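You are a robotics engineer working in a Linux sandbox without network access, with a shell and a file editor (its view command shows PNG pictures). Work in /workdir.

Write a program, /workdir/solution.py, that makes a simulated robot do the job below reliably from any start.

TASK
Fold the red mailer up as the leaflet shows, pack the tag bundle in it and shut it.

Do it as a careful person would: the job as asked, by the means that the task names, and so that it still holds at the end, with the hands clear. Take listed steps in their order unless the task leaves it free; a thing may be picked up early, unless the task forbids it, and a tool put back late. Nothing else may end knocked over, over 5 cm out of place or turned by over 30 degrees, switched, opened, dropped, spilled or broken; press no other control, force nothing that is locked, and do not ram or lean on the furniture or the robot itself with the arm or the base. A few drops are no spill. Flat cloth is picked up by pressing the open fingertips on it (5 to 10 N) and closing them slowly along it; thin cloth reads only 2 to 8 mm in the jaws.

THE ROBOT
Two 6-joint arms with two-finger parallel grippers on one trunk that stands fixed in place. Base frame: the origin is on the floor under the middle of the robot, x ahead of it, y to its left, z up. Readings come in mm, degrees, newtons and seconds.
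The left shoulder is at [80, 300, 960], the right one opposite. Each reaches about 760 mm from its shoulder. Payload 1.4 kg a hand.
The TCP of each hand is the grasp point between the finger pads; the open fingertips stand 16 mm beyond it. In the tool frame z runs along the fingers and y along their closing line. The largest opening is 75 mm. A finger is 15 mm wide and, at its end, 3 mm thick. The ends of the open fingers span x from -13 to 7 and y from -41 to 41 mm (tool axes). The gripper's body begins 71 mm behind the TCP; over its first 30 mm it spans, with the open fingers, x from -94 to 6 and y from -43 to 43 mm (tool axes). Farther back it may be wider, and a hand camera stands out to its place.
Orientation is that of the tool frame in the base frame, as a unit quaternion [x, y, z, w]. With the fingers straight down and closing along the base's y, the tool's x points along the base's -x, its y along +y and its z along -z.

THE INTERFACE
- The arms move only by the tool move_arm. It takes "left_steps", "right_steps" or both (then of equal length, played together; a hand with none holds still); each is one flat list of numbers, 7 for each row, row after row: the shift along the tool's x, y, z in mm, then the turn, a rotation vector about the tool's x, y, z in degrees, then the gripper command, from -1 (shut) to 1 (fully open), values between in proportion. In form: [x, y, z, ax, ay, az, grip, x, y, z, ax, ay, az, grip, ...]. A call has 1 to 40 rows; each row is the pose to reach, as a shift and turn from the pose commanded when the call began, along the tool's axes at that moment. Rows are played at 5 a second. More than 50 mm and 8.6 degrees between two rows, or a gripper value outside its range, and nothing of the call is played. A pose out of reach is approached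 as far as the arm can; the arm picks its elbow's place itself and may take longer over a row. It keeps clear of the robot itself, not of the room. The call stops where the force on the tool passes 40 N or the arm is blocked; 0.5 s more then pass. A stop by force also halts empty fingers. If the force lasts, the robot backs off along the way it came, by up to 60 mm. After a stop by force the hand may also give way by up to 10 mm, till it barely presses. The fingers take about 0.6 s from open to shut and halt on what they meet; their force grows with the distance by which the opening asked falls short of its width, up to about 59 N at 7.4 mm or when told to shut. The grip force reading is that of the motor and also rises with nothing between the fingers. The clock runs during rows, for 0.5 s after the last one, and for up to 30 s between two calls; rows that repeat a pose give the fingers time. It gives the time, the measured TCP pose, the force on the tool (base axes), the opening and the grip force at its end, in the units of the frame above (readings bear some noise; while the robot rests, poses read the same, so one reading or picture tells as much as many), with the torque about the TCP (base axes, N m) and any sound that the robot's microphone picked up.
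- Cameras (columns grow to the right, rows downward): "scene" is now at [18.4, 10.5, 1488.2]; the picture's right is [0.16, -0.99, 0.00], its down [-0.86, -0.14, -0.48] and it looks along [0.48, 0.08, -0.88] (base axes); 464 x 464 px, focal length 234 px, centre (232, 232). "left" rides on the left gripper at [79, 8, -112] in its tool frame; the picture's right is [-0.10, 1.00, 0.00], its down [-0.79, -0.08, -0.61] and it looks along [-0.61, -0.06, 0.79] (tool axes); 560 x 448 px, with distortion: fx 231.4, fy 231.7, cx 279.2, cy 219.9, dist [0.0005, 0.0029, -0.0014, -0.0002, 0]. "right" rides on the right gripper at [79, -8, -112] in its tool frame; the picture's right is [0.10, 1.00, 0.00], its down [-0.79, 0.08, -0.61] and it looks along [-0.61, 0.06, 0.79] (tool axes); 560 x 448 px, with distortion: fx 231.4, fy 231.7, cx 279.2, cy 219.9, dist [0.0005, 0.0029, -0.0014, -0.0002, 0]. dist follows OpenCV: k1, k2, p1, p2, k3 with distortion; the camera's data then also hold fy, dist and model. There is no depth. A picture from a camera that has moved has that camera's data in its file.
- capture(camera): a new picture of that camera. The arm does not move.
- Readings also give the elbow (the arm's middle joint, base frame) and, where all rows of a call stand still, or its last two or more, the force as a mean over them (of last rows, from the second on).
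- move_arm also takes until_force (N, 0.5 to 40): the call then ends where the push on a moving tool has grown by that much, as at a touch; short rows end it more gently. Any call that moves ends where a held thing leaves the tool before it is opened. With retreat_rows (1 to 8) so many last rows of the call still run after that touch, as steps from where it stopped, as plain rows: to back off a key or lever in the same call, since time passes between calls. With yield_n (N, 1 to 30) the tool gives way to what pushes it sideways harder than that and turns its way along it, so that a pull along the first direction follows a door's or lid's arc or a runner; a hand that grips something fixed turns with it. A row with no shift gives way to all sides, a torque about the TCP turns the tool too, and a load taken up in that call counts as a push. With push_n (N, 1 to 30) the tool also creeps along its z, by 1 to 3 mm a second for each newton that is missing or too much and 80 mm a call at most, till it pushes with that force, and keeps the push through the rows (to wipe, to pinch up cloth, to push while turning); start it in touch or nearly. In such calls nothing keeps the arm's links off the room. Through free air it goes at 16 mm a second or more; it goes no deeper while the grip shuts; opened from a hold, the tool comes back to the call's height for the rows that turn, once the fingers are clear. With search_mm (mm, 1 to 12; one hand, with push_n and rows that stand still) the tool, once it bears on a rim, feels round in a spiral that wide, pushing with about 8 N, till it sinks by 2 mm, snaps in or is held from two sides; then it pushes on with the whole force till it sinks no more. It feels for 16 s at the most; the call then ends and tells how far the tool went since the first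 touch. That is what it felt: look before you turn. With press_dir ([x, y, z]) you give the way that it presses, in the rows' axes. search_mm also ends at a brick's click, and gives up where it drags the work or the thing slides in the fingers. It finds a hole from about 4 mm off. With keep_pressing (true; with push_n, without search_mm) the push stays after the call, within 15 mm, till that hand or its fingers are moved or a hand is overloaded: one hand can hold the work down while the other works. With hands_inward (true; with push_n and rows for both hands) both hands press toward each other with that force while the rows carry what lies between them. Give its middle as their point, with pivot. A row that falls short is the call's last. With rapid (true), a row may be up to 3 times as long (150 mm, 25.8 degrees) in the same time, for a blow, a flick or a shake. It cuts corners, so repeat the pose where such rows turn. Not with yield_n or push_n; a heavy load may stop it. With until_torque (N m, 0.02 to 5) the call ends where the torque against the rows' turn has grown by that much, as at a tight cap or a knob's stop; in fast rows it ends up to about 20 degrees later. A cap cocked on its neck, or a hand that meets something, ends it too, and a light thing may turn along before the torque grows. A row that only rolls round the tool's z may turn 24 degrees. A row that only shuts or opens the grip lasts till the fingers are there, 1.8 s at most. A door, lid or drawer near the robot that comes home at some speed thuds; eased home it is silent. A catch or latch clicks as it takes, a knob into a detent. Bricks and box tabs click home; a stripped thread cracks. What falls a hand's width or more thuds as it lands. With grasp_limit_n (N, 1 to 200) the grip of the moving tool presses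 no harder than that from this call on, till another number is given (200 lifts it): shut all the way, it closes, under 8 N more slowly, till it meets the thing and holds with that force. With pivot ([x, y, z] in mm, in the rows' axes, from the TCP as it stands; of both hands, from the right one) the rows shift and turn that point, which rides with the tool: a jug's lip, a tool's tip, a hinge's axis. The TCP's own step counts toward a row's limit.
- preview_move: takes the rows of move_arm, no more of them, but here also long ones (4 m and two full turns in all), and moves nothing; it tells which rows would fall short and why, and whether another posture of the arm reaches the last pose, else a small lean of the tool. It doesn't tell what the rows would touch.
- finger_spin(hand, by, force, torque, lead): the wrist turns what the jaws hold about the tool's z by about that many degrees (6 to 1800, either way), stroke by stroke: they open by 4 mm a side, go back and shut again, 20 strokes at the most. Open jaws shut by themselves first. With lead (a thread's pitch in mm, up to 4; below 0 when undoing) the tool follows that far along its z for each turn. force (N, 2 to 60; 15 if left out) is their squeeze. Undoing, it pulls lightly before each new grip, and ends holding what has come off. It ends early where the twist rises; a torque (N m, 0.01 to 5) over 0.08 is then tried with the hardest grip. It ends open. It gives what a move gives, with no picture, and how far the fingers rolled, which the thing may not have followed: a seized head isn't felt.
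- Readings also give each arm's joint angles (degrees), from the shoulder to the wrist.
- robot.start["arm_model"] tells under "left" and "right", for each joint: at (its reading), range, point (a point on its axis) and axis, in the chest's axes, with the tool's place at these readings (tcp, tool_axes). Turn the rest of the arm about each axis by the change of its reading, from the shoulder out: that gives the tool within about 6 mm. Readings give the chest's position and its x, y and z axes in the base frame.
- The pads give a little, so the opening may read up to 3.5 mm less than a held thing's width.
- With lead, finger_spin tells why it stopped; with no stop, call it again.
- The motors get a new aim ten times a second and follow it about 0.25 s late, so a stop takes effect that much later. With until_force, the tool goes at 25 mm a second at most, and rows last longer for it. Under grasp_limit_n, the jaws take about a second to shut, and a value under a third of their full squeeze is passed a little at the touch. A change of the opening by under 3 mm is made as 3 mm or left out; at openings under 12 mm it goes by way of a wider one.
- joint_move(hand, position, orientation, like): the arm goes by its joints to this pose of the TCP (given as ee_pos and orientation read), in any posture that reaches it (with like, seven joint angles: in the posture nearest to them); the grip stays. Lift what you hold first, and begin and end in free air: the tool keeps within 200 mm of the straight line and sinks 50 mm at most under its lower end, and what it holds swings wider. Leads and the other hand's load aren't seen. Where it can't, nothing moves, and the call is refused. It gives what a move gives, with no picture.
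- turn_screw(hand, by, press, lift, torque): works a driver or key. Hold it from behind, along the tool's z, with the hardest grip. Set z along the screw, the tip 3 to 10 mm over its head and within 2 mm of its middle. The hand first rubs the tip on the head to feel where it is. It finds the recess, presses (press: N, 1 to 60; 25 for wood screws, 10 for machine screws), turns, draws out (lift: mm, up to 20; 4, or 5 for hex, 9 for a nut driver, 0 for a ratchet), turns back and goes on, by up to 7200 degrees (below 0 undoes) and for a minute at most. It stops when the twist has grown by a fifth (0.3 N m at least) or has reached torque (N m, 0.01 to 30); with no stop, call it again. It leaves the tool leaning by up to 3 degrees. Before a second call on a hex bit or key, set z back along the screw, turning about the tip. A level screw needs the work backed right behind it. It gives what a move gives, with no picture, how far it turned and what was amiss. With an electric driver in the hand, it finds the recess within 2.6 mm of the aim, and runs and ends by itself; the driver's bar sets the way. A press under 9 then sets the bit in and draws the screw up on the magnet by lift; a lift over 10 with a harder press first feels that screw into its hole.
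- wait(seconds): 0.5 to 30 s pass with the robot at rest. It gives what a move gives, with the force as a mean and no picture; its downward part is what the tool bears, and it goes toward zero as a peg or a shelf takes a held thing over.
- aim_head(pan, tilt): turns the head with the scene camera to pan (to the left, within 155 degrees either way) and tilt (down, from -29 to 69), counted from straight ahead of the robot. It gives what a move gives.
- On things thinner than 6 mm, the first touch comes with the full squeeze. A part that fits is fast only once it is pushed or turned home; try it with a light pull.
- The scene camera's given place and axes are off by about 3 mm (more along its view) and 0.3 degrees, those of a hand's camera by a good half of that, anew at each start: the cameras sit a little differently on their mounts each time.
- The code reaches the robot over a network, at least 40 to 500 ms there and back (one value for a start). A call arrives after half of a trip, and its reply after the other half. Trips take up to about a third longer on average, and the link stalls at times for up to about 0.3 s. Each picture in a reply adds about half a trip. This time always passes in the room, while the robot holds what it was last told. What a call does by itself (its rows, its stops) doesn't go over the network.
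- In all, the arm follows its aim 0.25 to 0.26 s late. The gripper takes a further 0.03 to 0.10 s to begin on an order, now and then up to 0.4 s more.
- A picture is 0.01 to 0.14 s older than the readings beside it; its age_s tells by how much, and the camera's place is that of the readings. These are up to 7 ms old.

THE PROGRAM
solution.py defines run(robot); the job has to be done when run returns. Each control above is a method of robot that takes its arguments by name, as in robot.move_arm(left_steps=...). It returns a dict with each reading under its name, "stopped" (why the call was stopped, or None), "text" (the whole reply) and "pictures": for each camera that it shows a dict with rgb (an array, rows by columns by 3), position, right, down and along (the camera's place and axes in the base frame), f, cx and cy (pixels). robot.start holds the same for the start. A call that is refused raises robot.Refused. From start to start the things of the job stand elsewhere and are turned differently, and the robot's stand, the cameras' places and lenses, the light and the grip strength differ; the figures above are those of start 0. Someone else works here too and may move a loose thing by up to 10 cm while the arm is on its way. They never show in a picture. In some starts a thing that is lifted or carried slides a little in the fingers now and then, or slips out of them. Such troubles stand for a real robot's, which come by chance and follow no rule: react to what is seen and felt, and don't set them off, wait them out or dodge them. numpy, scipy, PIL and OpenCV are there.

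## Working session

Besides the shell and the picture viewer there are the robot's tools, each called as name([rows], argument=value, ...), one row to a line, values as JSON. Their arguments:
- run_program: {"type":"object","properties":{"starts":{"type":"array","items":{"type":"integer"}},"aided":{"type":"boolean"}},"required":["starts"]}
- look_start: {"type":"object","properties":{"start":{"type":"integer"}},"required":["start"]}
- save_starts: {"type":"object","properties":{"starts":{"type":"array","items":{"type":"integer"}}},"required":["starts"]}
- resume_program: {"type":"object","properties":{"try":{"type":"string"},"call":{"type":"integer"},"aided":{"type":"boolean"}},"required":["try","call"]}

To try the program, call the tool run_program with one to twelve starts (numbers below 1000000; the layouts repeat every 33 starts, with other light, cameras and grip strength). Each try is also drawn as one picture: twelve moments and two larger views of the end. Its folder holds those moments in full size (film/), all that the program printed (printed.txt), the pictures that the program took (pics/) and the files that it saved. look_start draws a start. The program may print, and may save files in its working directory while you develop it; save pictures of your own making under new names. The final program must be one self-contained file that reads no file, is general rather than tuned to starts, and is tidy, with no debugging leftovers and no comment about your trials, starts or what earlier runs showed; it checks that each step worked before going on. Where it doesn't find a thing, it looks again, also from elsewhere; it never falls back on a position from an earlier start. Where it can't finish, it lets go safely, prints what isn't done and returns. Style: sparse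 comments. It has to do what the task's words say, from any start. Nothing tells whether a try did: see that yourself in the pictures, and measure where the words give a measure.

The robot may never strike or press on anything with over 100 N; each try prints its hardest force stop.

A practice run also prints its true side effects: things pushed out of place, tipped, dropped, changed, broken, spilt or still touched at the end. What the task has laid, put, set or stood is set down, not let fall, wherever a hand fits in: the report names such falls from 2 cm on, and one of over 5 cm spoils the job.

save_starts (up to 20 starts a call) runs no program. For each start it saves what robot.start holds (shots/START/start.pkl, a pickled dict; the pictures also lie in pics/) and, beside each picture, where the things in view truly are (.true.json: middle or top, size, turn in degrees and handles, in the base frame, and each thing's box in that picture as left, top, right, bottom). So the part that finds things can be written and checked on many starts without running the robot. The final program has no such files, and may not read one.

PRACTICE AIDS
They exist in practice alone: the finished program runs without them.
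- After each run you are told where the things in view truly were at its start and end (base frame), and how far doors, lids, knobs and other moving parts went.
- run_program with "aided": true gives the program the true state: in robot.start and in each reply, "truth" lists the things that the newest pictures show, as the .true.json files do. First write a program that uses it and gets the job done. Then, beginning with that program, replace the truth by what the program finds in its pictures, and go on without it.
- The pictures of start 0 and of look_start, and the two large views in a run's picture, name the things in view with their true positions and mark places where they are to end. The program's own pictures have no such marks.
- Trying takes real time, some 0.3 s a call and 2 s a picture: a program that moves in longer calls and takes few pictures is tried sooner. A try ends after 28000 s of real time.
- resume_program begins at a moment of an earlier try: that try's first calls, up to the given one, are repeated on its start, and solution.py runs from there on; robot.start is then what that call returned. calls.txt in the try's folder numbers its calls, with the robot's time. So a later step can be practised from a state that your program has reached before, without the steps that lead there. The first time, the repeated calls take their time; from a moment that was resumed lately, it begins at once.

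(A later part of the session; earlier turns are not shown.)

resume_program(try="026_start11", call=62, aided=true)

```text
start 11: the program ran to its end; ended at 181 s after 32 calls; force stops 0; side effects: tag mailer lid is still touched; tag mailer flap is still touched; tag mailer right inner is still touched; picture: runs/041_start11/film.png
truly, at the start (base frame, mm): red mailer middle [410.0, -9.0, 741.0], turned -77.0 degrees; tag bundle middle [531.0, -178.0, 751.0], turned 91.0 degrees; red mailer inside top [414.0, -8.0, 742.0], turned -77.0 degrees; red mailer left front ear middle [323.0, 72.0, 741.0], turned to -0.0 degrees (shut 90.0, open 0.0); red mailer left wall top middle [382.0, 118.0, 741.0], turned to -0.0 degrees (shut 90.0, open 0.0); red mailer left outer wall middle [388.0, 93.0, 741.0], turned to -0.0 degrees (shut 90.0, open 0.0); red mailer left inner wall middle [376.0, 143.0, 741.0], turned to 0.0 degrees (shut 90.0, open 0.0); red mailer front wall middle [343.0, -24.0, 741.0], turned to 0.0 degrees (shut 90.0, open 0.0); red mailer left back ear middle [455.0, 101.0, 741.0], turned to 0.0 degrees (shut 90.0, open 0.0); red mailer back wall middle [478.0, 6.0, 741.0], turned to -0.0 degrees (shut 90.0, open 0.0); red mailer left lid wing middle [527.0, 109.0, 741.0], turned to 0.0 degrees (shut 90.0, open 0.0); red mailer right front ear middle [365.0, -119.0, 741.0], turned to -0.0 degrees (shut 90.0, open 0.0); red mailer lid middle [545.0, 21.0, 741.0], turned to -0.0 degrees (shut 90.0, open 0.0); red mailer right outer wall middle [433.0, -111.0, 741.0], turned to -0.0 degrees (shut 90.0, open 0.0); red mailer right back ear middle [498.0, -90.0, 741.0], turned to 0.0 degrees (shut 90.0, open 0.0); red mailer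 right wall top middle [439.0, -136.0, 741.0], turned to -0.0 degrees (shut 90.0, open 0.0)
truly, at the end (base frame, mm): red mailer middle [313.0, 99.0, 745.0], turned -90.0 degrees; tag bundle middle [533.0, -178.0, 751.0], turned 90.0 degrees; red mailer inside top [317.0, 99.0, 746.0], turned -90.0 degrees; red mailer tuck flap middle [406.0, 100.0, 888.0], turned to -1.4 degrees (shut 90.0, open 0.0); red mailer right inner wall middle [314.0, -56.0, 741.0], turned to 3.2 degrees (shut 90.0, open 0.0); red mailer right wall top middle [314.0, -31.0, 741.0], turned to 2.2 degrees (shut 90.0, open 0.0); red mailer lid middle [397.0, 100.0, 823.0], turned to 37.5 degrees (shut 90.0, open 0.0); red mailer right outer wall middle [313.0, -5.0, 743.0], turned to -5.7 degrees (shut 90.0, open 0.0); red mailer right back ear middle [375.0, 2.0, 761.0], turned to 0.1 degrees (shut 90.0, open 0.0); red mailer right lid wing middle [398.0, 11.0, 825.0], turned to 0.1 degrees (shut 90.0, open 0.0); red mailer left lid wing middle [397.0, 190.0, 824.0], turned to 0.1 degrees (shut 90.0, open 0.0); red mailer right front ear middle [246.0, 1.0, 746.0], turned to 0.2 degrees (shut 90.0, open 0.0); red mailer back wall middle [375.0, 100.0, 762.0], turned to 45.5 degrees (shut 90.0, open 0.0); red mailer left back ear middle [373.0, 197.0, 760.0], turned to 0.1 degrees (shut 90.0, open 0.0); red mailer front wall middle [244.0, 99.0, 745.0], turned to 0.3 degrees (shut 90.0, open 0.0); red mailer left outer wall middle [312.0, 204.0, 745.0], turned to 0.4 degrees (shut 90.0, open 0.0)
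truly, parts that move: red mailer left front ear turns from 90 (shut) to 0 (open) degrees: -0 at the start, -0 to 0.2 on the way, 0.2 at the end; red mailer left wall top turns from 90 (shut) to 0 (open) degrees: -0 at the start, -0 to -0 on the way, 0 at the end; red mailer left outer wall turns from 90 (shut) to 0 (open) degrees: -0 at the start, -0 to 0.4 on the way, 0.4 at the end; red mailer left inner wall turns from 90 (shut) to 0 (open) degrees: 0 at the start, 0 to 0 on the way, -0 at the end; red mailer front wall turns from 90 (shut) to 0 (open) degrees: 0 at the start, 0 to 0.3 on the way, 0.3 at the end; red mailer left back ear turns from 90 (shut) to 0 (open) degrees: 0 at the start, 0 to 0.1 on the way, 0.1 at the end; red mailer back wall turns from 90 (shut) to 0 (open) degrees: -0 at the start, -0 to 72.8 on the way, 45.5 at the end; red mailer left lid wing turns from 90 (shut) to 0 (open) degrees: 0 at the start, 0 to 0.2 on the way, 0.1 at the end
```

```bash
cd /workdir && ./o
```

```text
runs/041_start11
     start [375.7 116.9  -5.3]  
     first [376.3 117.4  -5.3]  
     64 [376.3 117.4  -5.2]  back=39 lid=32 tuck=5
      [376.2 117.4  -5.3]  back=39 lid=49 tuck=1
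     pinched [376.2 117.4  -5.3]  back=36 lid=44 tuck=2
     straight [376.3 117.5  -5.3]  back=57 lid=45 tuck=1
     back [376.3 117.3  -5.2]  back=45 lid=49 tuck=-12
     carried [311.7  98.6 -89.3] tilt 3 z 744.0 back=42 lid=38 tuck=-2
     held [312.9  99.2 -89.6]  back=46 lid=38 Ro=-6 Rt=2 Ri=3 tuck=-1
Traceback (most recent call last):
  File "solution.py", line 1052, in run
    main(M,S)
    ~~~~^^^^^
  File "solution.py", line 1059, in main
    M.back_wall(); M.peek('back'); M.to_edge(vec(340,100,-90)); M.see('edge'); keep(M); M.front_wall(); M.peek('front'); M.to_bench(vec(410,100,-90)); M.see('bench'); keep(M)
                                   ~~~~~~~~~^^^^^^^^^^^^^^^^^^
  File "solution.py", line 821, in to_edge
    self.go('left', self.lid_grip(box, 82, 0, width=40), self.lid_grip(box, 78, -5, 100, 60), self.lid_grip(box, 78, -5, 150, 60), speed=80)
    ~~~~~~~^^^^^^^^^^^^^^^^^^^^^^^^^^^^^^^^^^^^^^^^^^^^^^^^^^^^^^^^^^^^^^^^^^^^^^^^^^^^^^^^^^^^^^^^^^^^^^^^^^^^^^^^^^^^^^^^^^^^^^^^^^^^^^^^^
  File "solution.py", line 448, in go
    return self.play({hand: self.line(hand, aims, speed)}, **options)
           ~~~~~~~~~^^^^^^^^^^^^^^^^^^^^^^^^^^^^^^^^^^^^^^^^^^^^^^^^^
  File "solution.py", line 415, in play
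    raise Trouble(f"the {hand} arm doesn't reach")
<run_path>.Trouble: the left arm doesn't reach

[ 23.1  61.4  48.7  36.2  47.2 128.6  53.6  40.2 170.7]
```

```bash
cd /workdir; ls; ls dev; cat mk.sh; cat o
```

```text
__pycache__
dev
lib.py
mk.sh
o
pics
runs
sheet.py
shots
solution.py
start0
tab.py
v
a_kin.py
b_model.py
c_view.py
d_arm.py
dbg.py
e_room.py
edges.pk
edges.py
f_hands.py
fitb.py
fitc.py
k_job.py
layouts.pk
layouts.py
mom.py
mosaic.py
old
ops.py
ortho.py
vis0.py
x1.py
#!/bin/bash
# mk.sh X.py [state.pk]
cd /workdir; cat dev/[a-m]_*.py > lib.py; cat lib.py dev/dbg.py > solution.py
if [ -n "$2" ]; then echo "STATE='$(base64 -w0 $2)'" >> solution.py; fi
cat "$1" >> solution.py; python3 -m py_compile solution.py
#!/bin/bash
cd /workdir; d=$(ls -dt runs/* | head -1); echo $d; cat $d/out.txt
```

```bash
cd /workdir; wc -l dev/*.py; cat dev/a_kin.py dev/b_model.py
```

```text
  115 dev/a_kin.py
   82 dev/b_model.py
  105 dev/c_view.py
  173 dev/d_arm.py
  112 dev/dbg.py
   64 dev/e_room.py
   17 dev/edges.py
  187 dev/f_hands.py
   24 dev/fitb.py
   30 dev/fitc.py
  217 dev/k_job.py
   11 dev/layouts.py
    3 dev/mom.py
   60 dev/mosaic.py
   28 dev/ops.py
   16 dev/ortho.py
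   15 dev/vis0.py
   10 dev/x1.py
 1269 total
import cv2
import numpy as np
from scipy.ndimage import map_coordinates
from scipy.optimize import least_squares
from scipy.spatial import ConvexHull
from scipy.spatial.transform import Rotation

HANDS = ('left', 'right')
SIGN = {'left': 1.0, 'right': -1.0}
OTHER = {'left': 'right', 'right': 'left'}
TABLE = 740.0
UP = np.array([0.0, 0.0, 1.0])

# ---------------------------------------------------------------- arms

LIMITS = np.array([[-148, 173], [-88, 118], [2, 175], [-88, 88], [2, 178], [-118, 118]], float)
ZERO = np.array([0, 0, 13.77, -13.77, 90, 0])
UPPER, FORE, LINK = 264.0, 252.25, 74.0
WRIST = np.array([-44.0, 0.0, -166.3])
STIFF = np.array([340, 430, 300, 18, 18, 16.0])  # N m / rad
FLEX = 0.2  # share of a joint's give that its motor doesn't read
# joint offsets, shoulder shift and tilt, camera shift and turn
CAL_MEAN = np.array([0, 0.25, 0.1, 0, 0, 0, 0, 0, -1.5, 0.1, -0.85, 0, 0, 0, 0, 0, 0])
CAL_SD = np.array([0.5, 0.5, 0.5, 2.5, 2.5, 2.5, 12, 8, 3, 0.3, 0.4, 1.5, 1.5, 2, 0.2, 0.2, 0.2])


def vec(*a):
    return np.array(a, float)


def unit(v):
    v = np.asarray(v, float)
    return v / np.linalg.norm(v)


def cross(a, b):
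    return np.array([a[1] * b[2] - a[2] * b[1], a[2] * b[0] - a[0] * b[2], a[0] * b[1] - a[1] * b[0]])


def spin(degrees):
    return cv2.Rodrigues(np.radians(np.asarray(degrees, float)))[0]


def rotvec(R):
    return Rotation.from_matrix(R).as_rotvec(degrees=True)


def frame(z, x):
    z = unit(z)
    x = unit(np.asarray(x, float) - z * np.dot(x, z))
    return np.column_stack([x, cross(z, x), z])


def wrap(degrees):
    return (degrees + 180) % 360 - 180


def shoulder(hand):
    return vec(60, 300 * SIGN[hand], 960)


def ik(hand, p, R):
    """Joint angles of a TCP pose, and by how many degrees they stay inside their ranges."""
    s = SIGN[hand]
    w = p + R @ WRIST - shoulder(hand)
    a = np.arctan2(w[1], w[0])
    out, side = vec(np.cos(a), np.sin(a), 0), vec(-np.sin(a), np.cos(a), 0)
    z = R[:, 2]
    pitch = np.arctan2(z @ out, z[2]) % (2 * np.pi)
    r, h = np.hypot(w[0], w[1]) - 20 - LINK * np.sin(pitch), w[2] - LINK * np.cos(pitch)
    d = np.hypot(r, h)
    elbow = np.arccos(np.clip((d * d - UPPER ** 2 - FORE ** 2) / (2 * UPPER * FORE), -1, 1))
    lift = np.arctan2(r, h) - np.arctan2(FORE * np.sin(elbow), UPPER + FORE * np.cos(elbow))
    x0 = out * np.cos(pitch) - UP * np.sin(pitch)
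    roll = np.arctan2(cross(x0, R[:, 0]) @ z, x0 @ R[:, 0])
    yaw = np.arcsin(np.clip(z @ side, -1, 1))
    q = np.degrees([-s * a, lift, elbow, pitch - lift - elbow, s * yaw, -s * roll]) + ZERO
    return q, min((q - LIMITS[:, 0]).min(), (LIMITS[:, 1] - q).min(), (UPPER + FORE - d) / 2)


def fk(hand, q):
    """TCP pose at the joint angles q, with each joint's axis and a point on it."""
    s = SIGN[hand]
    q = np.radians(q - ZERO)
    a = -s * q[0]
    out, side = vec(np.cos(a), np.sin(a), 0), vec(-np.sin(a), np.cos(a), 0)
    way = [out * np.sin(t) + UP * np.cos(t) for t in np.cumsum(q[1:4])]
    points = np.cumsum([shoulder(hand), 20 * out, UPPER * way[0], FORE * way[1], LINK * way[2], 0 * UP], axis=0)
    x0 = cross(side, way[2])
    z = way[2] * np.cos(q[4]) + side * np.sin(s * q[4])
    x = x0 * np.cos(q[5]) - s * cross(z, x0) * np.sin(q[5])
    R = np.column_stack([x, cross(z, x), z])
    return points[5] - R @ WRIST, R, np.array([-s * UP, side, side, side, -s * x0, -s * z]), points


def levers(axes, points, at):
    """Joint torques (N m) for each newton at a point."""
    return np.cross(axes, at - points) / 1000


def sag(hand, q):
    p, R, axes, points = fk(hand, q)
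    torque = np.zeros(6)
    for centre, mass, n in (((points[1] + points[2]) / 2, 1.4, 2), ((points[2] + points[3]) / 2, 1.0, 3),
                            ((points[3] + points[4]) / 2, 0.45, 4), (points[4] + 20 * R[:, 2], 0.4, 5),
                            (p + R @ vec(-35, 0, -95), 0.6, 6)):
        torque[:n] -= 9.81 * mass * levers(axes[:n], points[:n], centre)[:, 2]
    return FLEX * np.degrees(torque / STIFF)


def true_pose(hand, cal, q):
    """Where the tool truly is, q being the read angles with their unread give added."""
    p, R = fk(hand, q + cal[:6])[:2]
    B = spin([cal[9], cal[10], 0])
    return shoulder(hand) + cal[6:9] + B @ (p - shoulder(hand)), B @ R


# ---------------------------------------------------------------- the mailer
# Its frame: origin on the table under the middle of the bottom, u along the box, v toward the lid, z up.

CARD = 1.6
SIDE, TOP, INNER, END = 80.8, 127.8, 132.55, 178.0
WALL, RIM, LID, TUCK, TIP = 46.0, 92.7, 93.1, 182.7, 223.9
EAR, WING = 78.4, 72.4


def both_sides(half):
    return half + [(-u, v) for u, v in half[::-1] if u]


def build_panels():
    """name: (parent, point on the crease, its direction, outline when flat)."""
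    notch = [(0, -82), (5.5, -83.4), (9.3, -87), (10.8, -RIM)]
    ear = [(EAR, 47.8), (116, 47.8), (120.1, 52), (120.1, 75.3), (95.2, 90.2), (EAR, 91.2)]
    wing = [(WING, 95), (81.4, 96.7), (92.4, 104.8), (102.8, 118.1), (111.2, 132.9), (111.2, 164.2), (WING, 177.8)]
    tuck = [(68.3, TUCK), (68.3, 203.4), (66, 213), (57.6, 221.2), (48.5, TIP)]
    panels = {
        'bottom': (None, None, None, both_sides([(SIDE, -WALL), (SIDE, WALL)])),
        'front': ('bottom', (0, -WALL), (-1, 0), both_sides(notch + [(EAR, -RIM), (EAR, -WALL)])),
        'back': ('bottom', (0, WALL), (1, 0), both_sides([(EAR, WALL), (EAR, LID)])),
        'lid': ('back', (0, LID), (1, 0), both_sides([(WING, LID), (WING, TUCK)])),
        'tuck': ('lid', (0, TUCK), (1, 0), both_sides(tuck)),
    }
    for s in (-1, 1):
        for name, parent, u, outline in (
                ('outer', 'bottom', SIDE, [(SIDE, -46.4), (TOP, -46.4), (TOP, 46.4), (SIDE, 46.4)]),
                ('top', ('outer', s), TOP, [(TOP, -43.8), (INNER, -43.5), (INNER, 43.5), (TOP, 43.8)]),
                ('inner', ('top', s), INNER, [(INNER, -43.5), (END, -40.7), (END, 40.7), (INNER, 43.5)]),
                ('front ear', 'front', EAR, [(u, -v) for u, v in ear[::-1]]),
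                ('back ear', 'back', EAR, ear),
                ('wing', 'lid', WING, wing)):
            panels[name, s] = (parent, (s * u, 0), (0, -s), [(s * u, v) for u, v in outline[::s]])
    return panels


PANELS = build_panels()
CREASES = [name for name in PANELS if name != 'bottom']


class Mailer:
    """Where the mailer stands and how far each crease is folded."""

    def __init__(self, place, angles=None):
        self.place = np.array(place, float)  # x, y, turn of u
        self.angles = {**dict.fromkeys(CREASES, 0.0), **(angles or {})}
        self.R = spin([0, 0, self.place[2]])
        self.origin = vec(self.place[0], self.place[1], TABLE)
        self.poses = {'bottom': (self.R, self.origin)}

    def but(self, angles):
        return Mailer(self.place, {**self.angles, **angles})

    def pose(self, name):
        if name not in self.poses:
            parent, at, axis, _ = PANELS[name]
            R, t = self.pose(parent)
            Q, at = spin(vec(*axis, 0) * self.angles[name]), vec(*at, CARD / 2)
            self.poses[name] = R @ Q, t + R @ (at - Q @ at)
        return self.poses[name]

    def at(self, u, v, z=0.0, on='bottom'):
        R, t = self.pose(on)
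        return t + R @ vec(u, v, z)

    def way(self, u, v, z=0.0, on='bottom'):
        return self.pose(on)[0] @ vec(u, v, z)

    def local(self, p, on='bottom'):
        R, t = self.pose(on)
        return (p - t) @ R

    def corners(self, name):
        R, t = self.pose(name)
        return OUTLINES[name] @ R.T + t


OUTLINES = {name: np.array([(u, v, CARD / 2) for u, v in panel[3]]) for name, panel in PANELS.items()}
```

```bash
cd /workdir; cat dev/c_view.py dev/d_arm.py dev/e_room.py
```

```text
# ---------------------------------------------------------------- pictures

class View:
    """A picture with the place of its camera."""

    def __init__(self, picture, position=None, axes=None):
        self.picture = picture
        self.rgb = picture['rgb'].astype(np.float32)
        u, _, vt = np.linalg.svd(np.column_stack([picture[k] for k in ('right', 'down', 'along')]))
        self.position = np.array(picture['position'], float) if position is None else position
        self.axes = u @ vt if axes is None else axes
        self.focal = vec(picture['f'], picture.get('fy', picture['f']))
        self.centre = vec(picture['cx'], picture['cy'])
        self.dist = picture.get('dist', np.zeros(5))

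    def project(self, points, nudge=None):
        position, axes = self.nudged(nudge)
        c = (points - position) @ axes
        z = np.where(c[..., 2] > 15, c[..., 2], np.nan)
        x, y = c[..., 0] / z, c[..., 1] / z
        k1, k2, p1, p2, k3 = self.dist
        r2 = np.minimum(x * x + y * y, 4)
        k = 1 + r2 * (k1 + r2 * (k2 + r2 * k3))
        xy = np.stack([x * k + 2 * p1 * x * y + p2 * (r2 + 2 * x * x), y * k + p1 * (r2 + 2 * y * y) + 2 * p2 * x * y], -1)
        return xy * self.focal + self.centre

    def nudged(self, nudge):
        if nudge is None:
            return self.position, self.axes
        return self.position + nudge[:3], spin(nudge[3:]) @ self.axes

    def inside(self, px, margin=4):
        h, w = self.rgb.shape[:2]
        return (px[..., 0] > margin) & (px[..., 0] < w - margin) & (px[..., 1] > margin) & (px[..., 1] < h - margin)


def sample(image, px):
    return map_coordinates(image, [px[..., 1], px[..., 0]], order=1, mode='nearest')


def edge_points(step=3.5):
    """Points along each panel's outline: panel, point, outward normal, and whether another panel joins there."""
    rows = []
    for k, (name, outline) in enumerate(OUTLINES.items()):
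        for a, b in zip(outline, np.roll(outline, -1, axis=0)):
            length = np.linalg.norm(b - a)
            n = cross(b - a, UP) / length
            count = int(length / step)
            for t in (np.arange(count) + 0.5) / max(count, 1):
                p = a + (b - a) * t
                if abs(p[0]) > END - 1 and abs(p[1]) < 12:
                    continue
                near = [max(cv2.pointPolygonTest(o[:, :2].astype(np.float32), tuple((p + n * d)[:2]), False)
                            for other, o in OUTLINES.items() if other != name) >= 0 for d in (0.5, 5)]
                rows.append([k, *p, *n, near[0], near[1]])
    rows = np.array(rows)
    return rows[:, 0].astype(int), rows[:, 1:4], rows[:, 4:7], rows[:, 7] > 0, rows[:, 8] > 0


EDGE_PANEL, EDGE_POINT, EDGE_NORMAL, EDGE_JOINED, EDGE_NEAR = edge_points()


def peak(score):
    """Place of each row's highest score, between samples."""
    i, k = np.arange(len(score)), score.argmax(1).clip(1, score.shape[1] - 2)
    a, b, c = score[i, k - 1], score[i, k], score[i, k + 1]
    return k + np.clip(0.5 * (a - c) / np.minimum(a - 2 * b + c, -1e-3), -1, 1), np.where(np.minimum(a, c) > 0, b, 0)


def outline_edges(view, mailer, nudge, reach):
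    """Where the flat blank's outline shows in a picture: points, pixels found and normals there."""
    free = ~EDGE_JOINED & ~EDGE_NEAR
    P, N = EDGE_POINT[free] @ mailer.R.T + mailer.origin, EDGE_NORMAL[free] @ mailer.R.T
    P[:, 2] += np.where(((view.nudged(nudge)[0] - P) * N).sum(1) > 0, -CARD / 2, CARD / 2)
    px = view.project(P, nudge)
    along = view.project(P + np.cross(UP, N), nudge) - px
    n = np.column_stack([along[:, 1], -along[:, 0]]) / np.linalg.norm(along, axis=1)[:, None]
    n *= np.sign((n * (view.project(P + N, nudge) - px)).sum(1))[:, None]
    ok = view.inside(px) & np.isfinite(n[:, 0])
    P, px, n = P[ok], px[ok], n[ok]
    s = np.arange(-reach - 4, reach + 4.1, 0.5)
    line = px[:, None] + s[:, None] * n[:, None]
    r, g = sample(view.rgb[..., 0], line), sample(cv2.GaussianBlur(view.rgb[..., 1], (0, 0), 0.5), line)
    red = r > 1.8 * g + 4
    k, strength = peak((g[:, 10:-6] - g[:, 6:-10]) * red[:, :-16] * ~red[:, 16:])
    good = strength > 12
    return P[good], (px + (0.5 * k - reach)[:, None] * n)[good], n[good]


def camera_from_blank(view, mailer, reaches=(24, 16, 9, 4, 2)):
    """The camera's true place as the flat blank shows it, or None."""
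    nudge = np.zeros(6)
    for reach in reaches:
        P, found, n = outline_edges(view, mailer, nudge, reach)
        if len(P) < 60:
            return None
        fit = least_squares(lambda x: np.r_[((view.project(P, x) - found) * n).sum(1), x[:3] / 30, x[3:] / 10],
                            nudge, loss='cauchy', f_scale=max(reach / 5, 0.5))
        nudge = fit.x
    spread = np.sqrt(np.diag(np.linalg.inv(fit.jac.T @ fit.jac)))
    if np.median(np.abs(fit.fun)) > 0.3 or spread[:3].max() > 4:
        return None
    return view.nudged(nudge)


# ---------------------------------------------------------------- moving

POINT = vec(0, 0, 16)  # the ends of the shut fingers, in the tool frame
SHUT, OPEN = 0.0, 75.0


class Trouble(Exception):
    pass


class Aim:
    """A wanted place p of a point of the tool, with its orientation, opening and the force it is to push with."""

    def __init__(self, p, R, width=SHUT, push=(0, 0, 0), tip=POINT):
        self.p, self.R, self.width = np.array(p, float), R, width
        self.push, self.tip = np.array(push, float), np.array(tip, float)

    def but(self, **changes):
        return Aim(**{**vars(self), **changes})

    def shifted(self, by, **changes):
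        return self.but(p=self.p + by, **changes)

    def about(self, tip):
        return self.but(p=self.p + self.R @ (tip - self.tip), tip=tip)

    def tcp(self):
        return self.p - self.R @ self.tip

    def toward(self, b, t):
        def mix(x, y):
            return x + (y - x) * t
        return Aim(mix(self.p, b.p), self.R @ spin(rotvec(self.R.T @ b.R) * t), mix(self.width, b.width),
                   mix(self.push, b.push), mix(self.tip, b.tip))


class Arm:
    def __init__(self, hand, reading):
        self.hand, self.cal = hand, CAL_MEAN.copy()
        self.read(reading)
        self.sent = self.q.copy()
        self.aim = self.actual()

    def read(self, reading):
        R = Rotation.from_quat(reading[self.hand + '_orientation']).as_matrix()
        self.q = ik(self.hand, np.array(reading[self.hand + '_ee_pos'], float), R)[0]
        self.width = reading[self.hand + '_gripper_width']
        self.force = np.array(reading[self.hand + '_contact_force'], float)

    def bent(self):
        return self.q + sag(self.hand, self.q) + FLEX * (self.q - self.sent)

    def actual(self, tip=POINT):
        return Aim(*true_pose(self.hand, self.cal, self.bent()), self.width, tip=0 * UP).about(tip)

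    def joints(self, aim):
        """The angles to command for an aim, and their margin."""
        B, base = spin([self.cal[9], self.cal[10], 0]), shoulder(self.hand)
        q, margin = ik(self.hand, base + B.T @ (aim.tcp() - base - self.cal[6:9]), B.T @ aim.R)
        p, R, axes, points = fk(self.hand, q)
        give = (1 + FLEX) * np.degrees(levers(axes, points, p + R @ aim.tip) @ aim.push / STIFF)
        return q - self.cal[:6] - sag(self.hand, q) + give, margin

    def aim_at(self, q, width):
        return Aim(*true_pose(self.hand, self.cal, q + sag(self.hand, q)), width, tip=0 * UP).about(POINT)

    def pushing(self, tip=POINT):
        """The force that the tool pushes with, told from the joints' give."""
        p, R, axes, points = fk(self.hand, self.q)
        weight = 1 / vec(1.3, 1.5, 1.5, 0.1, 0.1, 0.1)
        A = levers(axes, points, p + R @ tip) * weight[:, None]
        return np.linalg.lstsq(A, np.radians(self.sent - self.q) * STIFF * weight, rcond=None)[0]


class Motion:
    def __init__(self, robot):
        self.robot = robot
        self.arms = {h: Arm(h, robot.start) for h in HANDS}
        self.heard = ''

    def line(self, hand, aims, speed=120, start=None):
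        """Rows along straight lines through the aims."""
        arm = self.arms[hand]
        rows, a = [], start or arm.aim
        for b in aims:
            a = a.about(b.tip)
            (p0, R0), (p1, R1) = (fk(hand, arm.joints(x)[0])[:2] for x in (a, b))
            far = max(np.linalg.norm(p1 - p0), np.linalg.norm(b.p - a.p))
            n = int(max(far / (speed / 5), np.linalg.norm(rotvec(R0.T @ R1)) / min(7, speed / 10),
                        abs(b.width - a.width) / 25) + 0.99) or 1
            rows += [a.toward(b, (i + 1) / n) for i in range(n)]
            a = b
        return rows

    def swing(self, hand, aim, start=None, pace=1.0):
        """Rows on which the joints turn evenly."""
        arm = self.arms[hand]
        start = start or arm.aim
        q0, q1 = arm.joints(start)[0], arm.joints(aim)[0]
        poses = [fk(hand, q0 + (q1 - q0) * t)[:2] for t in np.linspace(0, 1, 9)]
        steps = [max(np.linalg.norm(b[0] - a[0]) / 42, np.linalg.norm(rotvec(a[1].T @ b[1])) / 7.5)
                 for a, b in zip(poses, poses[1:])]
        n = int(max(8 * max(steps) / pace, abs(aim.width - start.width) / 25)) + 1
        return [arm.aim_at(q0 + (q1 - q0) * t, start.width + (aim.width - start.width) * t)
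                for t in np.arange(1, n) / n] + [aim]

    def play(self, rows, **options):
        """Plays the rows of one hand or both; False where the robot stopped or fell short."""
        for hand, aims in rows.items():
            if min(self.arms[hand].joints(aim)[1] for aim in aims) < 0:
                raise Trouble(f"the {hand} arm doesn't reach")
        for first in range(0, max(map(len, rows.values())), 40):
            last = min(first + 40, max(map(len, rows.values())))
            steps, ends = {}, {}
            for hand, aims in rows.items():
                arm = self.arms[hand]
                p0, R0 = fk(hand, arm.sent)[:2]
                steps[hand + '_steps'] = numbers = []
                for i in range(first, last):
                    aim = aims[min(i, len(aims) - 1)]
                    q = arm.joints(aim)[0]
                    p, R = fk(hand, q)[:2]
                    numbers += map(float, [*(R0.T @ (p - p0)), *rotvec(R0.T @ R), np.clip(aim.width / 37.5 - 1, -1, 1)])
                    ends[hand] = q, aim
            reply = self.robot.move_arm(**steps, **options)
            failed = self.take(reply, ends)
            if failed:
                return False
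        return True

    def take(self, reply, ends):
        self.heard += reply['text']
        failed = bool(reply['stopped']) or 'out of reach' in reply['text']
        for hand, arm in self.arms.items():
            arm.read(reply)
            if hand in ends:
                arm.sent, arm.aim = ends[hand]
                if reply['stopped'] or hand + ' hand out of reach' in reply['text']:
                    arm.sent = arm.q.copy()
                    arm.aim = arm.actual().but(width=arm.aim.width)
        return failed

    def go(self, hand, *aims, speed=120, **options):
        return self.play({hand: self.line(hand, aims, speed)}, **options)

    def look(self, camera):
        picture = self.robot.capture(camera=camera)['pictures'][camera]
        view = View(picture)
        if camera in HANDS:
            arm = self.arms[camera]
            p, R = fk(camera, arm.q)[:2]
            view.mount = arm.bent(), R.T @ (view.position - p), R.T @ view.axes
            view.position, view.axes = camera_pose(camera, arm.cal, view.mount)
        return view


def camera_pose(hand, cal, mount):
    q, offset, axes = mount
    p, R = true_pose(hand, cal, q)
    return p + R @ (offset + cal[11:14]), R @ spin(cal[14:17]) @ axes


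def calibrate(hand, sights):
    """The arm's errors from views of the flat blank: (mount, camera position, camera axes) each."""
    def misfit(cal):
        rows = [(cal - CAL_MEAN) / CAL_SD]
        for mount, position, axes in sights:
            p, R = camera_pose(hand, cal, mount)
            rows += [(p - position) / 0.5, rotvec(R @ axes.T) / 0.1]
        return np.concatenate(rows)
    return least_squares(misfit, CAL_MEAN, loss='soft_l1', f_scale=3).x


# ---------------------------------------------------------------- room for the hands

def block(*corners):
    hull = ConvexHull(np.array(corners, float))
    return np.unique(hull.equations.round(5), axis=0), hull.points


def slab(*levels):
    """A convex piece from its cuts across the tool: (z, x from, x to, y from, y to) each."""
    return block(*[(x, y, z) for z, x0, x1, y0, y1 in levels for x in (x0, x1) for y in (y0, y1)])


FINGER = [slab((16, -5, 7, 0, 2.8), (-13, -33, 7, 0, 9)), slab((-13, -33, 7, 0, 9), (-52, -72, 7, 0, 25), (-68, -80, 7, 0, 25))]
PALM = [slab((-64, -94, 7, -43, 43), (-101, -94, 7, -43, 43)), slab((-101, -78, -10, -34, 34), (-170, -78, -10, -34, 34)),
        slab((-100, -10, 100, -20, 20), (-138, -10, 100, -20, 20))]
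# balls round the links: link, place, radius
BALLS = np.array([(0, 0, 0, -150, 43), (0, 12, 0, -80, 36), (0, 16, 0, -17, 36), (1, -5, 0, -60, 49), (1, -67, 0, 0, 36),
                  (1, 0, 0, -6, 36), (2, -44, 0, -150, 33), (2, -55, 22, -72, 41), (2, -55, -22, -72, 41),
                  (2, -20, 0, -35, 30), (2, 88, 0, -120, 14)], float)


def skin(pieces, step=14):
    """Points along the edges of convex pieces."""
    points = [a + (b - a) * t for _, corners in pieces for i, a in enumerate(corners) for j, b in enumerate(corners[:i])
              if i ^ j in (1, 2) or i - j == 4 for t in np.linspace(0, 1, int(np.linalg.norm(b - a) / step) + 2)]
    return np.unique(np.round(points, 2), axis=0)


FINGER_SKIN, PALM_SKIN = skin(FINGER), skin(PALM, 20)


def hand_points(aim):
    finger = FINGER_SKIN + (0, aim.width / 2, 0)
    return np.vstack([finger, finger * (1, -1, 1), PALM_SKIN]) @ aim.R.T + aim.tcp()


def hand_gap(aim, points):
    """How far each point is from the hand."""
    local = (points - aim.tcp()) @ aim.R
    beside = np.column_stack([local[:, 0], np.abs(local[:, 1]) - aim.width / 2, local[:, 2]])
    return np.min([(p @ planes[:, :3].T + planes[:, 3]).max(1)
                   for p, pieces in ((beside, FINGER), (local, PALM)) for planes, _ in pieces], axis=0)


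def arm_balls(hand, q):
    p, R, axes, points = fk(hand, q)
    links = [(frame(points[k] - points[k - 1], cross(axes[1], points[k] - points[k - 1])), points[k]) for k in (3, 4)]
    links.append((R, p))
    return np.array([links[int(b[0])][0] @ b[1:4] + links[int(b[0])][1] for b in BALLS])


def arms_gap(left, right):
    """The room between the two arms' links, from their balls."""
    gap = np.linalg.norm(left[:, None] - right, axis=2) - BALLS[:, 4:] - BALLS[:, 4]
    gap[7:, 7:] = np.inf
    return gap.min()


def body_gap(points, radius=0):
    """How far points stay from the slab that carries the arms."""
    ahead, above = points[:, 0] - 170, np.abs(points[:, 2] - 830) - 40
    return (np.hypot(np.maximum(ahead, 0), np.maximum(above, 0)) + np.minimum(np.maximum(ahead, above), 0) - radius).min()
```

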